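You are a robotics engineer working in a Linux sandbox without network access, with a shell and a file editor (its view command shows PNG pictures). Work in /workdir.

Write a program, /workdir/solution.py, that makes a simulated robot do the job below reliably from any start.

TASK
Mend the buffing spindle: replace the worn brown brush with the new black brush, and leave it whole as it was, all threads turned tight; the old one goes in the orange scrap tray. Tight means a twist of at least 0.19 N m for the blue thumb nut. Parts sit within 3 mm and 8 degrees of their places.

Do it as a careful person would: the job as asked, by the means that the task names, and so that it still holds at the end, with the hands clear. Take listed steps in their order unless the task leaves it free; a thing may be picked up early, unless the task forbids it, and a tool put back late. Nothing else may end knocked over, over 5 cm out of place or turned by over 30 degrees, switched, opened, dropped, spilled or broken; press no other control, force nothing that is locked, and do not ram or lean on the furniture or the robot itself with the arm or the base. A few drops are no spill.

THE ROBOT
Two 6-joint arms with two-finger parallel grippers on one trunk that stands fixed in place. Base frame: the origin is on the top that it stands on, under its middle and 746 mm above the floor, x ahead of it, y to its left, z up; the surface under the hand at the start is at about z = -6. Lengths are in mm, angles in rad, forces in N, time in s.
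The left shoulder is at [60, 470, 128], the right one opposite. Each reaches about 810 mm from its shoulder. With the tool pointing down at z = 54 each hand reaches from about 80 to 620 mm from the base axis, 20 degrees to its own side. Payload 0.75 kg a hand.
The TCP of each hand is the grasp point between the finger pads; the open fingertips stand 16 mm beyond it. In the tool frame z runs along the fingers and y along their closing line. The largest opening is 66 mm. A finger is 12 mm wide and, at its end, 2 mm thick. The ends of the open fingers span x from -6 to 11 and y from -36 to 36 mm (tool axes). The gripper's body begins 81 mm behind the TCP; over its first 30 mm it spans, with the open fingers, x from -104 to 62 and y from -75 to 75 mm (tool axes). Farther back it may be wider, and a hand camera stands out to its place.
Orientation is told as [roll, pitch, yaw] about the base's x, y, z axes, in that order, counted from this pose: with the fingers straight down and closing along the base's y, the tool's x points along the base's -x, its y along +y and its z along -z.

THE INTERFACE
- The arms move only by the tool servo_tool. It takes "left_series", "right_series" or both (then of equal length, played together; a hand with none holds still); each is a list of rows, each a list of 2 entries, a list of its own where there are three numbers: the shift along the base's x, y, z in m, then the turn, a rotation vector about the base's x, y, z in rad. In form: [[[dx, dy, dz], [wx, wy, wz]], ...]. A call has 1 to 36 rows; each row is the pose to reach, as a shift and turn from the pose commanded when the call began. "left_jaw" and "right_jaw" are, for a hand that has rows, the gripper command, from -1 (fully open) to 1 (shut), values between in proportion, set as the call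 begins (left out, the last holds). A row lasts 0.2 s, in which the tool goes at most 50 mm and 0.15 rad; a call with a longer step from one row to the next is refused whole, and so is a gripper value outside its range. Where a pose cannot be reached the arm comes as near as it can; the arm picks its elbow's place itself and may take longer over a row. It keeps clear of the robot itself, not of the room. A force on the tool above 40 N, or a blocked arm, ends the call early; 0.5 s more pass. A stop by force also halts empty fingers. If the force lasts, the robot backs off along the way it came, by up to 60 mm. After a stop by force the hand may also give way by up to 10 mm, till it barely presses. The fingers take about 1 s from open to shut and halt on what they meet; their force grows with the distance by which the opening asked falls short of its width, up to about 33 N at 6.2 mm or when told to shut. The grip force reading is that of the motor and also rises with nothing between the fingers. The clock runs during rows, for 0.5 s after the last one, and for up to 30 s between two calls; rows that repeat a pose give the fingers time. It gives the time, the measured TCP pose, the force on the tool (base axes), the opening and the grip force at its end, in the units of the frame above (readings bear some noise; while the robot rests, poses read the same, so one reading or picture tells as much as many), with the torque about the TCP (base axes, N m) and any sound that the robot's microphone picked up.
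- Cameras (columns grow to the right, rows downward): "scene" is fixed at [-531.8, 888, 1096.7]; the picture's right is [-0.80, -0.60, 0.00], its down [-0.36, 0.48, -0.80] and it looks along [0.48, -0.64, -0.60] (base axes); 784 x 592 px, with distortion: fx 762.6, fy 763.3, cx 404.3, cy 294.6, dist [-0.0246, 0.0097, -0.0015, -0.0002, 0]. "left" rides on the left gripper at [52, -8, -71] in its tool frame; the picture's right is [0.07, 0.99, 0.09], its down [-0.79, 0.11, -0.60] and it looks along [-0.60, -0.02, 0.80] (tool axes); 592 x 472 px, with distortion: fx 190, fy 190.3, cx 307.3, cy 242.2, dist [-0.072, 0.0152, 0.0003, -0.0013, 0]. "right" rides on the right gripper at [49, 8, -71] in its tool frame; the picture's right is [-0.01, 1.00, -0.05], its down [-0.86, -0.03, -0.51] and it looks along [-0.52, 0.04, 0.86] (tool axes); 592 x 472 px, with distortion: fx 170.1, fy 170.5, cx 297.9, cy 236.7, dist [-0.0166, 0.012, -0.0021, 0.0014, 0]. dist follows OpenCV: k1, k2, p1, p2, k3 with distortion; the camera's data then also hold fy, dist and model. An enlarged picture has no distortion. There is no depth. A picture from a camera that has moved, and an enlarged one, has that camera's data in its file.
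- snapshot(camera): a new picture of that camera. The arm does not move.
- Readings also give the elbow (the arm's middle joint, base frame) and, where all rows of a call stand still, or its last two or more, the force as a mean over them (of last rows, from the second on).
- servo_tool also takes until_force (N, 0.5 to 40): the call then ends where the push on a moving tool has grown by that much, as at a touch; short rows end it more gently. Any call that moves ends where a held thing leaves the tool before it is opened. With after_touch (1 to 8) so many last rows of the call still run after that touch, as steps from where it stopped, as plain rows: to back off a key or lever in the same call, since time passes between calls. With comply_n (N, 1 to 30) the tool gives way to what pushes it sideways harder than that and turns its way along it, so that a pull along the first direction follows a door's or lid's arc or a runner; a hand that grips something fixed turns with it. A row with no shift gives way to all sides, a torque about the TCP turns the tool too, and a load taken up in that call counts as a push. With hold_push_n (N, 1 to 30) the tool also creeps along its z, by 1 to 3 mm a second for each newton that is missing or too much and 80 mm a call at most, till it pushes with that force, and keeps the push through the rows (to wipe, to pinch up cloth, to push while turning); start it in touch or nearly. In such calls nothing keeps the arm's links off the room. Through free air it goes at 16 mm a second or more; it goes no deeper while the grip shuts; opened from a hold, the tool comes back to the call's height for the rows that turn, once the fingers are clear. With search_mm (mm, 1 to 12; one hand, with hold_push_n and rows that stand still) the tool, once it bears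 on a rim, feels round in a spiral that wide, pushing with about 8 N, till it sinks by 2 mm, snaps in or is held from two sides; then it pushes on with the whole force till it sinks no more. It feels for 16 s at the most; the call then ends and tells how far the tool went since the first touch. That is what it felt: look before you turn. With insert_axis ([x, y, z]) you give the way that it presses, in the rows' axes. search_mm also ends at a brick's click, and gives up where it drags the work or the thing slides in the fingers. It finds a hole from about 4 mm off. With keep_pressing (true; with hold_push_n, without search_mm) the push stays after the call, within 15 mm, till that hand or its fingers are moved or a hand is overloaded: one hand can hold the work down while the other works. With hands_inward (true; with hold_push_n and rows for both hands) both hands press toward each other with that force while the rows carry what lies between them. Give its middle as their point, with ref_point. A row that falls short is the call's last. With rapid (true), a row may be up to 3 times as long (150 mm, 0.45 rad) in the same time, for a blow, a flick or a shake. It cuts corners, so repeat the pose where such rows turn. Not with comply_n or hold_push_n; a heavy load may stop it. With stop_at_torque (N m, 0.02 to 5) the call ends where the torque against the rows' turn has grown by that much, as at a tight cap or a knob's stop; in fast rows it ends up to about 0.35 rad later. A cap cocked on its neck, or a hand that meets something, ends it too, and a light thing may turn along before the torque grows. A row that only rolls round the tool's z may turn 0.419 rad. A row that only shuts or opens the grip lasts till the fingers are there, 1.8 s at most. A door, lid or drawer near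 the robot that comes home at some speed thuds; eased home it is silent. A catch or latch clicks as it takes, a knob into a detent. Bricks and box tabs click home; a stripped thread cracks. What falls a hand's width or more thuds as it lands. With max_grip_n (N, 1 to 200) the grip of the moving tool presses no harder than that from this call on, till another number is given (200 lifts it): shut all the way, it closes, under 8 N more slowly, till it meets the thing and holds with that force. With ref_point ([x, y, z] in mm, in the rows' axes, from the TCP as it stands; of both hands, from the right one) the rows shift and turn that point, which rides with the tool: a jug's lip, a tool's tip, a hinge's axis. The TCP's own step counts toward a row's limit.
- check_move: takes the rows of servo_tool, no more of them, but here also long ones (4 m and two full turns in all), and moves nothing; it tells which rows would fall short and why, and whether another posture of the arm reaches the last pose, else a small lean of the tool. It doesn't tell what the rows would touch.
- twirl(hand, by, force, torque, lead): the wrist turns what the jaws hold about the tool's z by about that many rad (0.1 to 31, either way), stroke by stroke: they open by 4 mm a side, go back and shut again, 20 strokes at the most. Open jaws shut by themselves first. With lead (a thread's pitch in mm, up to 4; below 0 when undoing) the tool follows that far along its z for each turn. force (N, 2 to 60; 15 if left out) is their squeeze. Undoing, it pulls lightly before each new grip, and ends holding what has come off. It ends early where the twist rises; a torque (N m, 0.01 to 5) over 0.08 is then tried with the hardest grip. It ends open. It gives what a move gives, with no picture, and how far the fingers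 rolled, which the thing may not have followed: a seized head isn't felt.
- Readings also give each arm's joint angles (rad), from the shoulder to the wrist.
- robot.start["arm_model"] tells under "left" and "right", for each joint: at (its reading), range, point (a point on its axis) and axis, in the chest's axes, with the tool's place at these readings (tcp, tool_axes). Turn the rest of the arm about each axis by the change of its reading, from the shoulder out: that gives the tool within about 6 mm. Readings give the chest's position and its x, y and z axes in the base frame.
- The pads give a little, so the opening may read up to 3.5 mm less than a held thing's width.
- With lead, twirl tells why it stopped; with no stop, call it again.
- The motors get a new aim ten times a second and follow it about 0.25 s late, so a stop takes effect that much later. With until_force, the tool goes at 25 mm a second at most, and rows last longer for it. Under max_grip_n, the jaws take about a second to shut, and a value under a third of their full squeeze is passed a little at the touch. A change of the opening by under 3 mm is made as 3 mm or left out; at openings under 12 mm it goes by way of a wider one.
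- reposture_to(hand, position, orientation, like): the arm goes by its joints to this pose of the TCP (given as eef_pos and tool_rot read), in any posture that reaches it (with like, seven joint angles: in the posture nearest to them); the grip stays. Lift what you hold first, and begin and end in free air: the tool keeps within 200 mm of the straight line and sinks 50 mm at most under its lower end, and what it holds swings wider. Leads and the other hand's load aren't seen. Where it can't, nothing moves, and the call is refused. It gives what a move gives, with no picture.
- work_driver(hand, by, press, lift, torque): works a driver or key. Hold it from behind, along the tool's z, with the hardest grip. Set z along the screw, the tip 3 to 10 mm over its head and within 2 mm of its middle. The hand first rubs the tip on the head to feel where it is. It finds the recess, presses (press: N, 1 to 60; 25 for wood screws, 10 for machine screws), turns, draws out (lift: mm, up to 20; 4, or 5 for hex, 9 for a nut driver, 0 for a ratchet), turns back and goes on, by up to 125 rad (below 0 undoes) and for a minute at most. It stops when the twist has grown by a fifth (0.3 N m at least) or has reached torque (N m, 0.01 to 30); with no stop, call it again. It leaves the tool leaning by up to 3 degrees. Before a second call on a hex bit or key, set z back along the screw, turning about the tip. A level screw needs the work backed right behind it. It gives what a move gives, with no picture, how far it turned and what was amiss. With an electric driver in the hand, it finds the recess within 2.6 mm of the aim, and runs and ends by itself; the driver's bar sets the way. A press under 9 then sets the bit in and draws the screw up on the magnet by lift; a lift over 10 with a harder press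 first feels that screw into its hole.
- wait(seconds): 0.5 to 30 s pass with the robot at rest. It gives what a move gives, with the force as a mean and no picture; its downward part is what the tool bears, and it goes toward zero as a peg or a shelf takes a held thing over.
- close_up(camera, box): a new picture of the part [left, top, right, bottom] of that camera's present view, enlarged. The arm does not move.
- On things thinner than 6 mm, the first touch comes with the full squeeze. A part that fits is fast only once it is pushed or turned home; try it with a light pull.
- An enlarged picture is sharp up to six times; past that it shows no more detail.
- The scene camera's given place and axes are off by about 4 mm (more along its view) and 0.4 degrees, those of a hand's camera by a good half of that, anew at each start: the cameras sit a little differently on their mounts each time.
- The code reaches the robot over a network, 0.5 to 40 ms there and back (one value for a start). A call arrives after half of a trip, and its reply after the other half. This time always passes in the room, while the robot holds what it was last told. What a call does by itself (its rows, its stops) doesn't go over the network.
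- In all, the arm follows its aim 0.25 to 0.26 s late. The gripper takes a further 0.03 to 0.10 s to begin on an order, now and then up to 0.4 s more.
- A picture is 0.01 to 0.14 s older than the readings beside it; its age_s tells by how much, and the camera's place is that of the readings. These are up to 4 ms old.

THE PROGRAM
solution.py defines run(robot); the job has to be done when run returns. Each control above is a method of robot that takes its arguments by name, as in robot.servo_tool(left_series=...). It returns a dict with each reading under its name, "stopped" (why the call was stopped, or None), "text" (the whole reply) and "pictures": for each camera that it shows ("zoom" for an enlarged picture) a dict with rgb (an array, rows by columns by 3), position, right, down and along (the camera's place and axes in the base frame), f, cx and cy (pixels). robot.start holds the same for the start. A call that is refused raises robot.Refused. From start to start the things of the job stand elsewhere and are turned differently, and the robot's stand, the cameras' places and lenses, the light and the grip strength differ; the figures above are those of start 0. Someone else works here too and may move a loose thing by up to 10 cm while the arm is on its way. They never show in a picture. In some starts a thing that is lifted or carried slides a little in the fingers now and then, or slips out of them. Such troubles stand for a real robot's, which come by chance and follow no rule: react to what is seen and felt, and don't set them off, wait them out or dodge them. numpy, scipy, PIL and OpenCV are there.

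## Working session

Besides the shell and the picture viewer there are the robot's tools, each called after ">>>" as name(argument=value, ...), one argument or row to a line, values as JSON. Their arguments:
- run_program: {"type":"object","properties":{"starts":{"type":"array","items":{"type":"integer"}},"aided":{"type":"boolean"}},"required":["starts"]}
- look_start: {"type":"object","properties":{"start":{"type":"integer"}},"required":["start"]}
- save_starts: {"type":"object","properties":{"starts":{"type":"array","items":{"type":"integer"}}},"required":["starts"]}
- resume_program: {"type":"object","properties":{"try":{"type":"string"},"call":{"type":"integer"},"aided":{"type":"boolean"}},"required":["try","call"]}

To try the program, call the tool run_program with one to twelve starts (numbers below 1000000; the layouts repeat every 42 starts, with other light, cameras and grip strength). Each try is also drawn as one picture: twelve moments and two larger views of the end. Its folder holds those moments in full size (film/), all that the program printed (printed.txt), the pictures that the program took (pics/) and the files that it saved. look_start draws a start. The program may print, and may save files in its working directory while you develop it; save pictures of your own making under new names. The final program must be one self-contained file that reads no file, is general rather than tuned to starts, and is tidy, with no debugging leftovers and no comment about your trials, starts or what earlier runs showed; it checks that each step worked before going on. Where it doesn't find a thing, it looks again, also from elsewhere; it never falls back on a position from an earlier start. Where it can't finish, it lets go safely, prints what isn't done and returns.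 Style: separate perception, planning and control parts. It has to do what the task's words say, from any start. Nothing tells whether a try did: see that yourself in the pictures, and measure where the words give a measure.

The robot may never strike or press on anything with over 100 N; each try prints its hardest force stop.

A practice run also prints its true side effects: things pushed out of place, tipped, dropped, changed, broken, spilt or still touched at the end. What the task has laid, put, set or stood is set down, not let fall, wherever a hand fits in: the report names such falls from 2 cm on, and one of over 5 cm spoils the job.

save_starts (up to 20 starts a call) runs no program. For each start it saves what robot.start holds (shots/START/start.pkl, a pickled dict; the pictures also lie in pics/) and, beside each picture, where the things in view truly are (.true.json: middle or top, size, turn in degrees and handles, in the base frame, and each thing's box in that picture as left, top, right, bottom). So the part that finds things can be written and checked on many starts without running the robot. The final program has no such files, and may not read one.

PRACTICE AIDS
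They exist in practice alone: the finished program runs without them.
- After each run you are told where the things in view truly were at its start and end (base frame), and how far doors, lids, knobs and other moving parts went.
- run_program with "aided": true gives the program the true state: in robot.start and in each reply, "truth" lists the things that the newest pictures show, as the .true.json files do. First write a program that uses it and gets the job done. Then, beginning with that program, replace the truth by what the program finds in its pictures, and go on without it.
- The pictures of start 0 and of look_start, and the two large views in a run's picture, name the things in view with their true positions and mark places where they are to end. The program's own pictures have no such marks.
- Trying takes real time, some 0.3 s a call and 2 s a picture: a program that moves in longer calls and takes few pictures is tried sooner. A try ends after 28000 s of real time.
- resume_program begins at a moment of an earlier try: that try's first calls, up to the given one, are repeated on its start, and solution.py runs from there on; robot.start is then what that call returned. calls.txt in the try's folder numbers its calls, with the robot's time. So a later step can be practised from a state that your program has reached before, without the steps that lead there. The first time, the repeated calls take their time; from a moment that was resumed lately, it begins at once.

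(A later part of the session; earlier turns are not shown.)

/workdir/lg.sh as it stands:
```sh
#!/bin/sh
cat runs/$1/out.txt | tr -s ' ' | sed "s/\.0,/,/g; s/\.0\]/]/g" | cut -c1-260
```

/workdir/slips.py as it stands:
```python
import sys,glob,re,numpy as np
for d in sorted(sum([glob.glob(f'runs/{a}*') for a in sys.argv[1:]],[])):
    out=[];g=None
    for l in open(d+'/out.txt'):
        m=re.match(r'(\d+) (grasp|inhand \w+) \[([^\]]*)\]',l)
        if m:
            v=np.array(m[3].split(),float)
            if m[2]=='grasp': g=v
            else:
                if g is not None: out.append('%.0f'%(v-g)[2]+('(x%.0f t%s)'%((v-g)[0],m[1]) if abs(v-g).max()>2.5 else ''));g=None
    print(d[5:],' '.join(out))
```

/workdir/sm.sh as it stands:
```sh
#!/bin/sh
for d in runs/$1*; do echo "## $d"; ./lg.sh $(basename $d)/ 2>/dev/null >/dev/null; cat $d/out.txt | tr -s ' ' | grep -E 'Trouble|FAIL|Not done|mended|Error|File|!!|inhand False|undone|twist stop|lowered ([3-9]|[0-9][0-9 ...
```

>>> run_program(
  starts=[39,34,35,1,3,9,13,14,19,22,28,38],
  aided=true,
)

```text
start 39: the program ran to its end; ended at 1007 s after 700 calls; force stops 0; side effects: none; picture: runs/031_start39/film.png
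truly, at the start (base frame, mm): buffing spindle middle [384.0, 1.0, 69.0], turned -125.0 degrees; cotton buffing wheel middle [384.0, 1.0, 41.0], turned -125.0 degrees; steel spacer middle [384.0, 1.0, 60.0], turned -125.0 degrees; new black brush middle [357.0, 185.0, 29.0], turned -73.0 degrees; clamp flange middle [384.0, 1.0, 115.0], turned -125.0 degrees; blue thumb nut middle [384.0, 1.0, 132.0], turned 150.0 degrees; worn brown brush middle [384.0, 1.0, 87.0], turned -125.0 degrees; scrap top [348.0, -224.0, 4.0], turned -79.0 degrees; brush board middle [391.0, 171.0, 10.0], turned -88.0 degrees; orange scrap tray middle [348.0, -224.0, 15.0], turned -79.0 degrees; leaflet middle [614.0, 145.0, 132.0], turned -90.0 degrees
truly, at the end (base frame, mm): buffing spindle middle [369.0, -17.0, 69.0], turned -124.0 degrees; cotton buffing wheel middle [369.0, -16.0, 41.0], turned -123.0 degrees; steel spacer middle [369.0, -16.0, 60.0], turned -123.0 degrees; new black brush middle [369.0, -16.0, 87.0], turned -95.0 degrees; clamp flange middle [369.0, -16.0, 115.0], turned -129.0 degrees; blue thumb nut middle [369.0, -17.0, 130.0], turned 103.0 degrees; worn brown brush middle [346.0, -220.0, 25.0], turned -138.0 degrees; scrap top [348.0, -224.0, 4.0], turned -79.0 degrees; red plug middle [324.0, -524.0, 5.0], turned 90.0 degrees; orange scrap tray middle [348.0, -224.0, 15.0], turned -79.0 degrees; white plug middle [245.0, 535.0, 5.0], turned -100.0 degrees; red plug middle [293.0, -553.0, 5.0], turned -122.0 degrees; white plug middle [244.0, 575.0, 5.0], turned 147.0 degrees; white lead middle [339.0, 557.0, 2.0]; red lead middle [398.0, -561.0, 2.0]; brush board middle [391.0, 171.0, 10.0], turned -88.0 degrees

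start 34: the program ran to its end; ended at 1057 s after 712 calls; force stops 0; side effects: none; picture: runs/031_start34/film.png
truly, at the start (base frame, mm): buffing spindle middle [404.0, 52.0, 70.0], turned -119.0 degrees; cotton buffing wheel middle [404.0, 52.0, 40.0], turned -119.0 degrees; steel spacer middle [404.0, 52.0, 61.0], turned -119.0 degrees; new black brush middle [306.0, 190.0, 27.0], turned -107.0 degrees; clamp flange middle [404.0, 52.0, 119.0], turned -119.0 degrees; blue thumb nut middle [404.0, 52.0, 135.0], turned -119.0 degrees; worn brown brush middle [404.0, 52.0, 89.0], turned -119.0 degrees; scrap top [357.0, -216.0, 0.0], turned -79.0 degrees; orange scrap tray middle [357.0, -216.0, 11.0], turned -79.0 degrees; brush board middle [357.0, 232.0, 7.0], turned -87.0 degrees; leaflet middle [615.0, 99.0, 128.0], turned -92.0 degrees; red lead middle [325.0, -437.0, -2.0]; red plug middle [223.0, -438.0, 1.0], turned -67.0 degrees
truly, at the end (base frame, mm): buffing spindle middle [404.0, 51.0, 70.0], turned -119.0 degrees; cotton buffing wheel middle [404.0, 51.0, 40.0], turned -119.0 degrees; steel spacer middle [404.0, 52.0, 61.0], turned -118.0 degrees; new black brush middle [404.0, 52.0, 89.0], turned -120.0 degrees; clamp flange middle [404.0, 52.0, 119.0], turned -119.0 degrees; blue thumb nut middle [404.0, 51.0, 135.0], turned 92.0 degrees; worn brown brush middle [360.0, -213.0, 23.0], turned -172.0 degrees; scrap top [357.0, -216.0, 0.0], turned -79.0 degrees; red plug middle [223.0, -438.0, 1.0], turned -67.0 degrees; red lead middle [325.0, -437.0, -2.0]; red plug middle [263.0, -520.0, 1.0], turned -60.0 degrees; brush board middle [358.0, 233.0, 7.0], turned -87.0 degrees; orange scrap tray middle [357.0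, -216.0, 11.0], turned -79.0 degrees; white lead middle [389.0, 610.0, -2.0]

start 35: the program ran to its end; ended at 922 s after 637 calls; force stops 0; side effects: none; picture: runs/031_start35/film.png
truly, at the start (base frame, mm): buffing spindle middle [326.0, -15.0, 72.0], turned -67.0 degrees; cotton buffing wheel middle [326.0, -15.0, 42.0], turned -67.0 degrees; steel spacer middle [326.0, -15.0, 63.0], turned -67.0 degrees; new black brush middle [358.0, 231.0, 29.0], turned -134.0 degrees; clamp flange middle [326.0, -15.0, 121.0], turned -67.0 degrees; blue thumb nut middle [326.0, -15.0, 139.0], turned 135.0 degrees; worn brown brush middle [326.0, -15.0, 91.0], turned -67.0 degrees; scrap top [382.0, -232.0, 1.0], turned -79.0 degrees; orange scrap tray middle [382.0, -232.0, 12.0], turned -79.0 degrees; brush board middle [361.0, 179.0, 9.0], turned -83.0 degrees; leaflet middle [593.0, 48.0, 130.0], turned -79.0 degrees; red plug middle [257.0, -541.0, 3.0], turned -105.0 degrees
truly, at the end (base frame, mm): buffing spindle middle [324.0, -15.0, 72.0], turned -66.0 degrees; cotton buffing wheel middle [324.0, -15.0, 42.0], turned -66.0 degrees; steel spacer middle [324.0, -15.0, 63.0], turned -65.0 degrees; new black brush middle [324.0, -16.0, 91.0], turned -158.0 degrees; clamp flange middle [324.0, -15.0, 121.0], turned -50.0 degrees; blue thumb nut middle [324.0, -15.0, 137.0], turned 101.0 degrees; worn brown brush middle [383.0, -228.0, 24.0], turned -89.0 degrees; scrap top [382.0, -232.0, 1.0], turned -79.0 degrees; white plug middle [282.0, 463.0, 3.0], turned -32.0 degrees; red plug middle [257.0, -541.0, 3.0], turned -105.0 degrees; orange scrap tray middle [382.0, -232.0, 12.0], turned -79.0 degrees; white lead middle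 [310.0, 566.0, -1.0]; brush board middle [361.0, 179.0, 9.0], turned -83.0 degrees; red lead middle [349.0, -570.0, 0.0]; red plug middle [258.0, -620.0, 3.0], turned -82.0 degrees

start 1: the program ran to its end; ended at 884 s after 603 calls; force stops 0; side effects: none; picture: runs/031_start1/film.png
truly, at the start (base frame, mm): buffing spindle middle [274.0, 140.0, 69.0], turned -93.0 degrees; cotton buffing wheel middle [274.0, 140.0, 40.0], turned -93.0 degrees; steel spacer middle [274.0, 140.0, 60.0], turned -93.0 degrees; new black brush middle [328.0, 352.0, 28.0], turned -42.0 degrees; clamp flange middle [274.0, 140.0, 117.0], turned -93.0 degrees; blue thumb nut middle [274.0, 140.0, 133.0], turned 117.0 degrees; worn brown brush middle [274.0, 140.0, 88.0], turned -93.0 degrees; scrap top [325.0, -106.0, 0.0], turned -63.0 degrees; orange scrap tray middle [325.0, -106.0, 11.0], turned -63.0 degrees; brush board middle [295.0, 362.0, 8.0], turned -67.0 degrees; leaflet middle [583.0, 160.0, 129.0], turned -87.0 degrees
truly, at the end (base frame, mm): buffing spindle middle [275.0, 139.0, 69.0], turned -94.0 degrees; cotton buffing wheel middle [275.0, 140.0, 40.0], turned -94.0 degrees; steel spacer middle [275.0, 140.0, 60.0], turned -93.0 degrees; new black brush middle [276.0, 140.0, 88.0], turned -74.0 degrees; clamp flange middle [275.0, 139.0, 117.0], turned -82.0 degrees; blue thumb nut middle [275.0, 139.0, 132.0], turned 27.0 degrees; worn brown brush middle [325.0, -107.0, 22.0], turned -138.0 degrees; scrap top [325.0, -106.0, 0.0], turned -63.0 degrees; brush board middle [295.0, 362.0, 8.0], turned -67.0 degrees; red plug middle [275.0, -433.0, 2.0], turned -61.0 degrees; red plug middle [277.0, -462.0, 3.0], turned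 19.0 degrees; red lead middle [364.0, -457.0, 0.0]; orange scrap tray middle [325.0, -106.0, 11.0], turned -63.0 degrees; white lead middle [260.0, 659.0, -1.0]

start 3: the program ran to its end; ended at 983 s after 698 calls; force stops 0; side effects: none; picture: runs/031_start3/film.png
truly, at the start (base frame, mm): buffing spindle middle [238.0, -66.0, 74.0], turned -107.0 degrees; cotton buffing wheel middle [238.0, -66.0, 44.0], turned -107.0 degrees; new black brush middle [297.0, 65.0, 31.0], turned 64.0 degrees; clamp flange middle [238.0, -66.0, 123.0], turned -107.0 degrees; blue thumb nut middle [238.0, -66.0, 139.0], turned -107.0 degrees; worn brown brush middle [238.0, -66.0, 93.0], turned -107.0 degrees; scrap top [261.0, -359.0, 3.0], turned -113.0 degrees; orange scrap tray middle [261.0, -359.0, 14.0], turned -113.0 degrees; white lead middle [295.0, 514.0, 1.0]; white plug middle [214.0, 457.0, 5.0], turned -58.0 degrees; leaflet middle [509.0, -174.0, 132.0], turned -88.0 degrees; white plug middle [208.0, 492.0, 5.0], turned -63.0 degrees; red lead middle [221.0, -659.0, 1.0]; red plug middle [121.0, -637.0, 5.0], turned 99.0 degrees
truly, at the end (base frame, mm): buffing spindle middle [239.0, -66.0, 74.0], turned -107.0 degrees; cotton buffing wheel middle [239.0, -66.0, 44.0], turned -107.0 degrees; steel spacer middle [239.0, -66.0, 65.0], turned -107.0 degrees; new black brush middle [239.0, -66.0, 93.0], turned 41.0 degrees; clamp flange middle [239.0, -66.0, 123.0], turned -92.0 degrees; blue thumb nut middle [239.0, -66.0, 139.0], turned -42.0 degrees; worn brown brush middle [266.0, -361.0, 26.0], turned -149.0 degrees; scrap top [261.0, -359.0, 3.0], turned -113.0 degrees; orange scrap tray middle [261.0, -359.0, 14.0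], turned -113.0 degrees; white plug middle [214.0, 457.0, 5.0], turned -58.0 degrees; white plug middle [208.0, 492.0, 5.0], turned -63.0 degrees; white lead middle [295.0, 514.0, 1.0]; brush board middle [275.0, 119.0, 10.0], turned -101.0 degrees; leaflet middle [509.0, -174.0, 132.0], turned -88.0 degrees; red plug middle [121.0, -637.0, 5.0], turned 99.0 degrees; red lead middle [221.0, -659.0, 1.0]

start 9: the program ran to its end; ended at 923 s after 652 calls; force stops 0; side effects: none; picture: runs/031_start9/film.png
truly, at the start (base frame, mm): buffing spindle middle [284.0, 26.0, 65.0], turned -33.0 degrees; cotton buffing wheel middle [284.0, 26.0, 35.0], turned -33.0 degrees; steel spacer middle [284.0, 26.0, 56.0], turned -33.0 degrees; new black brush middle [318.0, 242.0, 22.0], turned 110.0 degrees; clamp flange middle [284.0, 26.0, 114.0], turned -33.0 degrees; blue thumb nut middle [284.0, 26.0, 130.0], turned -163.0 degrees; worn brown brush middle [284.0, 26.0, 84.0], turned -33.0 degrees; scrap top [341.0, -185.0, -5.0], turned -85.0 degrees; orange scrap tray middle [341.0, -185.0, 6.0], turned -85.0 degrees; leaflet middle [555.0, 37.0, 123.0], turned -86.0 degrees; brush board middle [303.0, 305.0, 2.0], turned -95.0 degrees; red plug middle [241.0, -443.0, -4.0], turned 55.0 degrees; red lead middle [304.0, -516.0, -7.0]; red plug middle [201.0, -513.0, -4.0], turned -105.0 degrees
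truly, at the end (base frame, mm): buffing spindle middle [286.0, 29.0, 65.0], turned -32.0 degrees; cotton buffing wheel middle [286.0, 29.0, 35.0], turned -31.0 degrees; new black brush middle [286.0, 29.0, 84.0], turned 81.0 degrees; clamp flange middle [286.0, 29.0, 114.0], turned -40.0 degrees; blue thumb nut middle [286.0, 29.0, 130.0], turned 68.0 degrees; worn brown brush middle [343.0, -180.0, 17.0], turned -60.0 degrees; scrap top [341.0, -185.0, -5.0], turned -85.0 degrees; red plug middle [241.0, -443.0, -4.0], turned 55.0 degrees; brush board middle [303.0, 305.0, 2.0], turned -95.0 degrees; red plug middle [201.0, -513.0, -4.0], turned -105.0 degrees; red lead middle [304.0, -516.0, -7.0]; white plug middle [195.0, 521.0, -4.0], turned -51.0 degrees; orange scrap tray middle [341.0, -185.0, 6.0], turned -85.0 degrees; white lead middle [269.0, 610.0, -7.0]; white plug middle [175.0, 667.0, -4.0], turned 95.0 degrees

start 13: the program ran to its end; ended at 933 s after 639 calls; force stops 0; side effects: none; picture: runs/031_start13/film.png
truly, at the start (base frame, mm): buffing spindle middle [346.0, -41.0, 64.0], turned -112.0 degrees; cotton buffing wheel middle [346.0, -41.0, 35.0], turned -112.0 degrees; new black brush middle [409.0, 194.0, 22.0], turned -167.0 degrees; clamp flange middle [346.0, -41.0, 112.0], turned -112.0 degrees; blue thumb nut middle [346.0, -41.0, 128.0], turned 129.0 degrees; worn brown brush middle [346.0, -41.0, 83.0], turned -112.0 degrees; scrap top [280.0, -277.0, -5.0], turned -84.0 degrees; brush board middle [371.0, 147.0, 2.0], turned -78.0 degrees; orange scrap tray middle [280.0, -277.0, 7.0], turned -84.0 degrees; leaflet middle [569.0, -111.0, 124.0], turned -98.0 degrees; red lead middle [237.0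, -578.0, -6.0]
truly, at the end (base frame, mm): buffing spindle middle [344.0, -43.0, 64.0], turned -111.0 degrees; cotton buffing wheel middle [344.0, -43.0, 35.0], turned -111.0 degrees; new black brush middle [344.0, -43.0, 83.0], turned 141.0 degrees; clamp flange middle [344.0, -43.0, 112.0], turned -99.0 degrees; blue thumb nut middle [344.0, -43.0, 127.0], turned -88.0 degrees; worn brown brush middle [278.0, -270.0, 18.0], turned -134.0 degrees; scrap top [280.0, -277.0, -5.0], turned -84.0 degrees; orange scrap tray middle [280.0, -277.0, 7.0], turned -84.0 degrees; white plug middle [266.0, 466.0, -3.0], turned -106.0 degrees; white plug middle [270.0, 506.0, -3.0], turned 151.0 degrees; white lead middle [361.0, 477.0, -6.0]; red lead middle [237.0, -578.0, -6.0]; brush board middle [371.0, 147.0, 2.0], turned -78.0 degrees

start 14: the program ran to its end; ended at 927 s after 641 calls; force stops 0; side effects: none; picture: runs/031_start14/film.png
truly, at the start (base frame, mm): buffing spindle middle [367.0, 66.0, 68.0], turned -125.0 degrees; cotton buffing wheel middle [367.0, 66.0, 40.0], turned -125.0 degrees; steel spacer middle [367.0, 66.0, 60.0], turned -125.0 degrees; new black brush middle [375.0, 348.0, 23.0], turned -44.0 degrees; clamp flange middle [367.0, 66.0, 115.0], turned -125.0 degrees; blue thumb nut middle [367.0, 66.0, 131.0], turned -125.0 degrees; worn brown brush middle [367.0, 66.0, 87.0], turned -125.0 degrees; scrap top [343.0, -122.0, 1.0], turned -78.0 degrees; brush board middle [327.0, 257.0, 8.0], turned -64.0 degrees; orange scrap tray middle [343.0, -122.0, 11.0], turned -78.0 degrees; leaflet middle [581.0, 123.0, 130.0], turned -86.0 degrees; red lead middle [308.0, -437.0, 2.0]
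truly, at the end (base frame, mm): buffing spindle middle [368.0, 67.0, 68.0], turned -124.0 degrees; cotton buffing wheel middle [368.0, 67.0, 40.0], turned -124.0 degrees; steel spacer middle [367.0, 67.0, 60.0], turned -123.0 degrees; new black brush middle [368.0, 67.0, 87.0], turned -72.0 degrees; clamp flange middle [368.0, 67.0, 115.0], turned -117.0 degrees; blue thumb nut middle [368.0, 67.0, 131.0], turned -179.0 degrees; worn brown brush middle [345.0, -117.0, 23.0], turned -168.0 degrees; scrap top [343.0, -122.0, 1.0], turned -78.0 degrees; red lead middle [308.0, -437.0, 2.0]; red plug middle [224.0, -490.0, 3.0], turned 122.0 degrees; red plug middle [264.0, -505.0, 3.0], turned 126.0 degrees; brush board middle [327.0, 257.0, 8.0], turned -64.0 degrees; white lead middle [294.0, 560.0, 0.0]; white plug middle [206.0, 595.0, 3.0], turned 69.0 degrees; orange scrap tray middle [343.0, -122.0, 11.0], turned -78.0 degrees; white plug middle [235.0, 644.0, 3.0], turned 62.0 degrees

start 19: the program ran to its end; ended at 1005 s after 688 calls; force stops 0; side effects: none; picture: runs/031_start19/film.png
truly, at the start (base frame, mm): buffing spindle middle [278.0, 125.0, 64.0], turned 173.0 degrees; cotton buffing wheel middle [278.0, 125.0, 35.0], turned 173.0 degrees; new black brush middle [267.0, 351.0, 23.0], turned -114.0 degrees; clamp flange middle [278.0, 125.0, 111.0], turned 173.0 degrees; blue thumb nut middle [278.0, 125.0, 126.0], turned 173.0 degrees; worn brown brush middle [278.0, 125.0, 82.0], turned 173.0 degrees; scrap top [411.0, -119.0, -4.0], turned -92.0 degrees; orange scrap tray middle [411.0, -119.0, 8.0], turned -92.0 degrees; brush board middle [321.0, 335.0, 3.0], turned -76.0 degrees; leaflet middle [585.0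, 174.0, 125.0], turned -79.0 degrees; red plug middle [249.0, -375.0, -2.0], turned -86.0 degrees; red lead middle [347.0, -395.0, -5.0]; white lead middle [252.0, 622.0, -5.0]
truly, at the end (base frame, mm): buffing spindle middle [277.0, 129.0, 64.0], turned 176.0 degrees; cotton buffing wheel middle [277.0, 129.0, 35.0], turned 176.0 degrees; new black brush middle [277.0, 128.0, 82.0], turned -135.0 degrees; clamp flange middle [277.0, 129.0, 111.0], turned -80.0 degrees; blue thumb nut middle [277.0, 129.0, 126.0], turned 5.0 degrees; worn brown brush middle [415.0, -119.0, 18.0], turned 131.0 degrees; scrap top [411.0, -119.0, -4.0], turned -92.0 degrees; red plug middle [249.0, -375.0, -2.0], turned -86.0 degrees; brush board middle [321.0, 335.0, 3.0], turned -76.0 degrees; red plug middle [275.0, -478.0, -2.0], turned -57.0 degrees; red lead middle [347.0, -395.0, -5.0]; white lead middle [252.0, 622.0, -5.0]; white plug middle [155.0, 648.0, -2.0], turned -128.0 degrees; white plug middle [176.0, 665.0, -2.0], turned -102.0 degrees; orange scrap tray middle [411.0, -119.0, 8.0], turned -92.0 degrees; leaflet middle [585.0, 174.0, 125.0], turned -79.0 degrees

start 22: the program ran to its end; ended at 953 s after 652 calls; force stops 0; side effects: none; picture: runs/031_start22/film.png
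truly, at the start (base frame, mm): buffing spindle middle [274.0, 82.0, 73.0], turned -76.0 degrees; cotton buffing wheel middle [274.0, 82.0, 43.0], turned -76.0 degrees; new black brush middle [419.0, 320.0, 30.0], turned -13.0 degrees; clamp flange middle [274.0, 82.0, 122.0], turned -76.0 degrees; blue thumb nut middle [274.0, 82.0, 138.0], turned 63.0 degrees; worn brown brush middle [274.0, 82.0, 92.0], turned -76.0 degrees; scrap top [296.0, -166.0, 3.0], turned -70.0 degrees; brush board middle [366.0, 305.0, 10.0], turned -101.0 degrees; orange scrap tray middle [296.0, -166.0, 13.0], turned -70.0 degrees; leaflet middle [581.0, -38.0, 131.0], turned -98.0 degrees; white plug middle [273.0, 544.0, 5.0], turned -78.0 degrees
truly, at the end (base frame, mm): buffing spindle middle [273.0, 82.0, 73.0], turned -76.0 degrees; cotton buffing wheel middle [273.0, 82.0, 43.0], turned -76.0 degrees; new black brush middle [273.0, 82.0, 92.0], turned -64.0 degrees; clamp flange middle [273.0, 82.0, 122.0], turned -86.0 degrees; blue thumb nut middle [273.0, 82.0, 138.0], turned -12.0 degrees; worn brown brush middle [298.0, -163.0, 25.0], turned -124.0 degrees; scrap top [296.0, -166.0, 3.0], turned -70.0 degrees; brush board middle [365.0, 305.0, 10.0], turned -101.0 degrees; red lead middle [282.0, -499.0, 1.0]; red plug middle [219.0, -512.0, 6.0], turned 128.0 degrees; red plug middle [181.0, -524.0, 5.0], turned -59.0 degrees; white plug middle [273.0, 544.0, 5.0], turned -78.0 degrees; orange scrap tray middle [296.0, -166.0, 13.0], turned -70.0 degrees; white lead middle [325.0, 625.0, 1.0]

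start 28: the program ran to its end; ended at 1165 s after 790 calls; force stops 0; side effects: none; picture: runs/031_start28/film.png
truly, at the start (base frame, mm): buffing spindle middle [361.0, 68.0, 66.0], turned -59.0 degrees; cotton buffing wheel middle [361.0, 68.0, 37.0], turned -59.0 degrees; new black brush middle [229.0, 247.0, 24.0], turned -99.0 degrees; clamp flange middle [361.0, 68.0, 115.0], turned -59.0 degrees; blue thumb nut middle [361.0, 68.0, 132.0], turned -128.0 degrees; worn brown brush middle [361.0, 68.0, 86.0], turned -59.0 degrees; scrap top [314.0, -146.0, -4.0], turned -80.0 degrees; orange scrap tray middle [314.0, -146.0, 8.0], turned -80.0 degrees; brush board middle [287.0, 238.0, 4.0], turned -85.0 degrees; leaflet middle [578.0, 41.0, 125.0], turned -84.0 degrees; red plug middle [210.0, -466.0, -2.0], turned -91.0 degrees
truly, at the end (base frame, mm): buffing spindle middle [361.0, 67.0, 66.0], turned -59.0 degrees; cotton buffing wheel middle [361.0, 67.0, 37.0], turned -59.0 degrees; new black brush middle [362.0, 67.0, 86.0], turned -92.0 degrees; clamp flange middle [361.0, 68.0, 115.0], turned -74.0 degrees; blue thumb nut middle [361.0, 67.0, 131.0], turned 65.0 degrees; worn brown brush middle [317.0, -140.0, 19.0], turned -95.0 degrees; scrap top [314.0, -145.0, -4.0], turned -80.0 degrees; red plug middle [210.0, -466.0, -2.0], turned -91.0 degrees; brush board middle [287.0, 238.0, 4.0], turned -85.0 degrees; red lead middle [301.0, -505.0, -5.0]; red plug middle [209.0, -563.0, -2.0], turned -80.0 degrees; orange scrap tray middle [314.0, -145.0, 8.0], turned -80.0 degrees; white lead middle [221.0, 600.0, -4.0]

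start 38: the program ran to its end; ended at 848 s after 589 calls; force stops 0; side effects: none; picture: runs/031_start38/film.png
truly, at the start (base frame, mm): buffing spindle middle [334.0, -107.0, 65.0], turned -65.0 degrees; cotton buffing wheel middle [334.0, -107.0, 37.0], turned -65.0 degrees; new black brush middle [349.0, 36.0, 25.0], turned 176.0 degrees; clamp flange middle [334.0, -107.0, 112.0], turned -65.0 degrees; blue thumb nut middle [334.0, -107.0, 128.0], turned -37.0 degrees; worn brown brush middle [334.0, -107.0, 84.0], turned -65.0 degrees; scrap top [268.0, -354.0, -1.0], turned -118.0 degrees; white lead middle [339.0, 407.0, -2.0]; orange scrap tray middle [268.0, -354.0, 10.0], turned -118.0 degrees; white plug middle [259.0, 477.0, 1.0], turned 70.0 degrees; white plug middle [242.0, 398.0, 1.0], turned 75.0 degrees; leaflet middle [552.0, -130.0, 128.0], turned -91.0 degrees; red plug middle [161.0, -577.0, 1.0], turned 72.0 degrees
truly, at the end (base frame, mm): buffing spindle middle [334.0, -107.0, 65.0], turned -65.0 degrees; cotton buffing wheel middle [334.0, -107.0, 37.0], turned -65.0 degrees; new black brush middle [335.0, -107.0, 84.0], turned 166.0 degrees; clamp flange middle [334.0, -107.0, 112.0], turned -61.0 degrees; blue thumb nut middle [334.0, -107.0, 127.0], turned 37.0 degrees; worn brown brush middle [269.0, -347.0, 21.0], turned -83.0 degrees; scrap top [268.0, -354.0, -1.0], turned -118.0 degrees; orange scrap tray middle [268.0, -354.0, 10.0], turned -118.0 degrees; white plug middle [242.0, 398.0, 1.0], turned 75.0 degrees; white plug middle [259.0, 477.0, 1.0], turned 70.0 degrees; white lead middle [339.0, 407.0, -2.0]; red plug middle [161.0, -577.0, 1.0], turned 72.0 degrees; red lead middle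 [249.0, -648.0, -2.0]; brush board middle [354.0, 97.0, 6.0], turned -102.0 degrees; red plug middle [158.0, -682.0, 1.0], turned 77.0 degrees
```

```bash
cd /workdir; ./sm.sh 031 130; python slips.py 031
```

```text
## runs/031_start1
262 undone [ 0.2 1.1 2. 3.5 4.9 5.7 99. ] nut(274,141,186 t1)
847 twist stop [10, 6, 28] nut(275,140,132 t0) new(276,140,88 t0)
The spindle is mended.
## runs/031_start13
248 undone [-0.2 1. 2.2 3.3 4.1 5.6 99. ] nut(347,-40,177 t0)
601 measure r flange FAIL [ 125.9 -136.6 4.8] k0.995 miss0.3 
897 twist stop [3, 9, 25] nut(343,-42,127 t0) SP(344,-42,64 t0 y-110)
The spindle is mended.
## runs/031_start14
268 undone [ 0. 1. 2.1 3.2 4.6 5.7 6.7 99. ] nut(368,65,175 t1)
894 twist stop [9, 9, 33] nut(368,67,131 t0) fl(368,67,115 t0) new(368,67,87 t0)
The spindle is mended.
## runs/031_start19
274 undone [-0.5 0.9 1.6 2.8 4. 5.3 6.1 99. ] nut(277,126,174 t1)
335 !! left [360.4 195.2 183.1] heard: thud | stopped in row 5 (left hand): the held thing left the tool; the commanded pose is no
Trouble in taking off the flange: stopped in row 5 (left hand): the held thing left the tool; the commanded pose is now the measur
343 measure l flange FAIL [360.4 195.2 6.4] k0.995 miss-0.0 
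389 lowered 3.7 [390.6 218.8 16.6] F [3, 0, 5, 8, 7] fl(392,217,0 t2)
Trouble in mounting the flange: the flange isn't where it was
678 measure l flange FAIL [390.1 218.4 7.6] k0.998 miss0.1 
969 twist stop [7, 8, 27] nut(277,129,126 t0) SP(277,129,64 t0 y176)
The spindle is mended.
## runs/031_start22
264 undone [-0.1 1. 2.2 3.4 4.4 5.5 99. ] nut(276,82,189 t0)
541 !! left [403.1 322.5 184.6] stopped in row 5 (left hand): the held thing left the tool; the commanded pose is now the measured
Trouble in mounting the new brush: stopped in row 5 (left hand): the held thing left the tool; the commanded pose is now the measu
917 twist stop [9, 5, 30] nut(273,82,138 t0)
The spindle is mended.
## runs/031_start28
268 undone [-0. 1.1 2.4 3.6 4.3 6.1 6.9 99. ] nut(363,67,176 t0)
652 lowered 12.3 [354.1 69.7 137.7] F [1, 0, 5, 10, 7] fl(362,68,125 t1)
689 lowered 14.9 [354.2 68.7 140.2] F [0, 2, 3, 7, 4] fl(362,66,128 t3)
727 lowered 14.7 [355.3 69.2 139.9] F [2, 1, 8, 14, 11] fl(363,67,127 t2)
777 lowered 3.5 [353.4 69.6 128.6] F [1, 1, 6, 12, 8] fl(362,68,116 t3)
811 lowered 15.2 [354.3 67.6 140.4] F [2, 2, 0, 16, 9] fl(362,65,128 t2)
854 lowered 3.4 [353.9 69.7 128.6] F [4, 3, 4, 11, 7] fl(362,67,116 t3)
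1126 twist stop [2, -1, 20] nut(362,67,131 t0)
The spindle is mended.
## runs/031_start3
300 undone [ 0.1 1.2 2.7 3.9 4.9 5.6 6.8 8.1 9. 99. ] nut(238,-67,188 t0)
948 twist stop [10, 3, 25] nut(239,-66,139 t0)
The spindle is mended.
## runs/031_start34
278 undone [-0. 1.1 2.1 3.4 4.3 5.7 8.2 99. ] nut(406,49,182 t2)
331 !! left [402.8 54.5 158.1] stopped in row 6 (left hand): the held thing left the tool; the commanded pose is now the measured 
Trouble in taking off the flange: stopped in row 6 (left hand): the held thing left the tool; the commanded pose is now the measur
595 !! left [302.6 194.7 185.8] stopped in row 5 (left hand): the held thing left the tool; the commanded pose is now the measured
Trouble in mounting the new brush: stopped in row 5 (left hand): the held thing left the tool; the commanded pose is now the measu
616 measure l new brush FAIL [302.6 194.7 39.4] k1.001 miss0.0 
1022 twist stop [4, 5, 25] nut(404,51,135 t0)
The spindle is mended.
## runs/031_start35
259 undone [-0.2 1. 2. 3.3 4.3 5.4 99. ] nut(327,-14,183 t2)
880 twist stop [7, 2, 15] nut(324,-16,137 t0) SP(324,-16,72 t0 y-66)
The spindle is mended.
## runs/031_start38
263 undone [-0.4 1.2 2. 3.1 4. 5.4 99. ] nut(335,-106,177 t0)
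812 twist stop [3, 10, 30] nut(334,-107,127 t0)
The spindle is mended.
## runs/031_start39
Trouble in taking off the nut: the nut isn't between the fingers
366 undone [-0.2 0.9 99. 0.1 3.4 4. 4.9 99. ] nut(376,-5,193 t2)
967 twist stop [3, 7, 18] nut(370,-15,130 t0)
The spindle is mended.
## runs/031_start9
287 undone [ 0.2 1.2 2.4 3.6 4.8 5.9 6.9 8.2 99. ] nut(283,26,179 t1)
870 twist stop [3, 6, 26] nut(286,29,130 t0) SP(286,29,65 t0 y-31)
The spindle is mended.
031_start1 0 0 1 -0 -1 1
031_start13 -0 -0 -1 -0(x-0 t536) 0 1
031_start14 0 -1 0 -1 0 1
031_start19 -0 0 -1 -0 -0 1
031_start22 1 0 0 0 3(x-0 t675) 1
031_start28 -0 -0 1 11(x1 t548) -2 1
031_start3 0 -1 -1 1 0
031_start34 -1 0 -0 1 0 0
031_start35 0 0 1 0 0
031_start38 0 0 0 0 1
031_start39 -2 0 6(x1 t515) -0 0 1
031_start9 -0 -0 -0 -0 0
```

```bash
cd /workdir; ls; wc -l src/*.py main.py; cat build.sh; cat solution.py; cat trial.py
```

```text
__pycache__
build.sh
ctl.py
dev.py
dt.sh
ed.py
kin.py
lg.sh
main.py
mont.py
old
pics
runs
shots
slips.py
sm.sh
solution.py
src
start0
t2.py
t3.py
t4.py
t5.py
t6.py
t7.py
t8.py
t9.py
t_cal.py
tl.py
trial.py
v
   118 src/a_geometry.py
   156 src/b_views.py
   129 src/c_rims.py
    60 src/d_colours.py
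   132 src/e_planning.py
   184 src/f_control.py
   564 src/g_job.py
  1343 main.py
  2686 total
#!/bin/sh
cd /workdir && cat src/*.py > main.py
import sys; sys.path.insert(0,"/workdir")
import trial
def run(robot): trial.go(robot)
import sys; sys.path.insert(0,'/workdir')
from dev import *
import functools,traceback
S=dict(truth={},clock=0,ims=[],last={})
def note(r):
    if 'clock' in r: S['clock']=r['clock']
    S['truth'].update(TR(r))
SH={'blue thumb nut':'nut','clamp flange':'fl','worn brown brush':'worn','new black brush':'new','buffing spindle':'SP','orange scrap tray':'TRAY','brush board':'BOARD'}
def changes():
    out=[]
    for k,n in SH.items():
        t=S['truth'].get(k)
        if not t: continue
        v=np.r_[t['centre'],t['tilt'],t['yaw']*(n=='SP')/2]
        if n not in S['last'] or abs(v-S['last'][n]).max()>1.5: S['last'][n]=v;out.append('%s(%d,%d,%d t%d%s)'%(n,*v[:4],' y%d'%t['yaw'] if n=='SP' else ''))
    return ' '.join(out)
def log(*a): print('%.0f'%S['clock'],*a,changes())
def wrap(cls,name,after):
    f=getattr(cls,name)
    @functools.wraps(f)
    def g(*a,**k):
        r=f(*a,**k);after(r,*a,**k);return r
    setattr(cls,name,g)
def called(r,a,name,**k):
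    note(r);a.ncalls=getattr(a,'ncalls',0)+1
    if name in('servo_tool','reposture_to','wait','twirl'):
        a.read(r);T=a.tool;h=a.hand;f=S.setdefault('f',None) or open('detail.txt','w',buffering=1);S['f']=f
        tt=[]
        for kk,n in SH.items():
            t=TR(r).get(kk)
            if t:
                v='%s(%g,%g,%g t%g y%g)'%(n,*t['centre'],t['tilt'],t['yaw'])
                if S.setdefault('dl',{}).get(n)!=v: tt.append(v);S['dl'][n]=v
        who=[fr.name for fr in traceback.extract_stack() if fr.filename.endswith('main.py')][-4:-1]
        print(a.robot.n,'%.0f'%S['clock'],'/'.join(w[:6] for w in who if w not in('play','move')),T[:3,3],np.degrees(T[:2,2]),'q%.1f'%a.reading[5],'lag',((a.reading-a.aim)*1000).round().astype(int),'F',np.round(r[h+'_wrist_force']).astype(int),'M%.2f'%a.twist,'w%.1f'%a.width,*tt,file=f)
        x=[l for l in r['text'].split('\n') if l.strip() and not l.startswith(('left_','right_','clock','chest','left joints','right joints','stops so far'))]
        if x: log('  !!',a.hand,a.tcp,' | '.join(x)[:230])
wrap(Arm,'call',called)
def fitted(r,view,shape,size,guess,reach,upright):
    S['fit']=r[1];n=len(S['ims']);S['ims'].append(draw(view,shape,size,r[0],'%d t%.0f %.2f'%(n,S['clock'],r[1])).resize((296,238)))
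    if r[1]<0.78: log('  lowfit #%d %.2f'%(n,r[1]),r[0][:3,3]-guess[:3,3]);pickle.dump((view,shape,size,guess,reach,upright),open(f'low{n}.pkl','wb'))
wrap(main,'fit_part',fitted)
wrap(main,'triangulate',lambda r,*a:S.update(tri='k%.3f miss%.1f'%(r[1],r[2][1])))
wrap(Job,'measure',lambda r,j,p,g:log('measure',j.arm.hand[0],p.name,*((p.top,'d',p.top-g[:3,3],'t%.1f'%np.degrees(tilt(p.pose)),S['tri']) if r else('FAIL',g[:3,3],S.get('tri')))))
wrap(Job,'grasp',lambda r,j,p,l:log('grasp',j.held[:3,3],'lean %.2f w%.1f'%(tilt(j.arm.tool),j.arm.width)))
wrap(Job,'take',lambda r,j,p,l=0:log('taken',j.arm.tcp,'F',j.arm.lift_force))
wrap(Job,'check_load',lambda r,j:log('inhand',r,j.held[:3,3],np.degrees(j.held[:2,2]),'%.2f'%S['fit']))
wrap(Job,'lower_load',lambda r,j,*a:log('lowered %.1f'%r,j.arm.tcp,'F',S['Fs']))
wrap(Job,'release',lambda r,j:log('released'))
wrap(Job,'locate_tray',lambda r,j:log('tray',j.tray))
wrap(Job,'stroke',lambda r,j,*a:(S.setdefault('st',[]).append(j.nut.top[2]-j.tip[2]),r or log('  twist stop',S['tw'][-3:])))
wrap(Job,'tug',lambda r,j:S['st'].append(99))
wrap(Job,'undo_nut',lambda r,j:log('undone',np.array(S.pop('st'))))
wrap(Job,'run_down_nut',lambda r,j:log('rundown',np.array(S.pop('st'))))
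wrap(Job,'leave_nut',lambda r,j:log('leave',S.pop('tw',[])[-9:-1]))
wrap(Arm,'roll',lambda r,a,*s,**k:S.setdefault('tw',[]).append(int(100*a.twist)))
wrap(Arm,'play',lambda r,a,*x,**k:S.update(Fs=S.get('Fs',[])[-4:]+[int(a.lift_force)]))
wrap(Arm,'settle',lambda r,a,g,t:not a.is_at(g,t) and log('  unsettled',(a.tool-g)[:3,3]))
wrap(main,'calibrate',lambda r,*a:print('cal',r*1000,main.calibrate.dbg[0][:24].reshape(2,12)[:,:6].ravel()*1000))
_persist=Job.persist
def persist(j,name,step):
    j.k=getattr(j,'k',-1)+1
    if j.k<S.get('skip',0) or j.k>S['stop']: return True
    log('== %d'%j.k,name,'call',j.rb.n);pickle.dump((j.rb,j),open(f'ck{j.k}.pkl','wb'))
    return j.k==S['stop'] or _persist(j,name,step)
Job.persist=persist
def go(robot,ck=None,stop=99):
    S['stop']=stop;quiet();note(robot.start)
    if ck: rb,j=load(robot,ck);S['skip']=j.k;j.k=-1
    else: rb=Counted(robot);j=Job(rb);j.rb=rb
    try: j.run()
    except Exception: traceback.print_exc(file=sys.stdout)
    if S['ims']:
        for i in range(0,len(S['ims']),36): mont(f'fits{i//36}.jpg',S['ims'][i:i+36],6)
```

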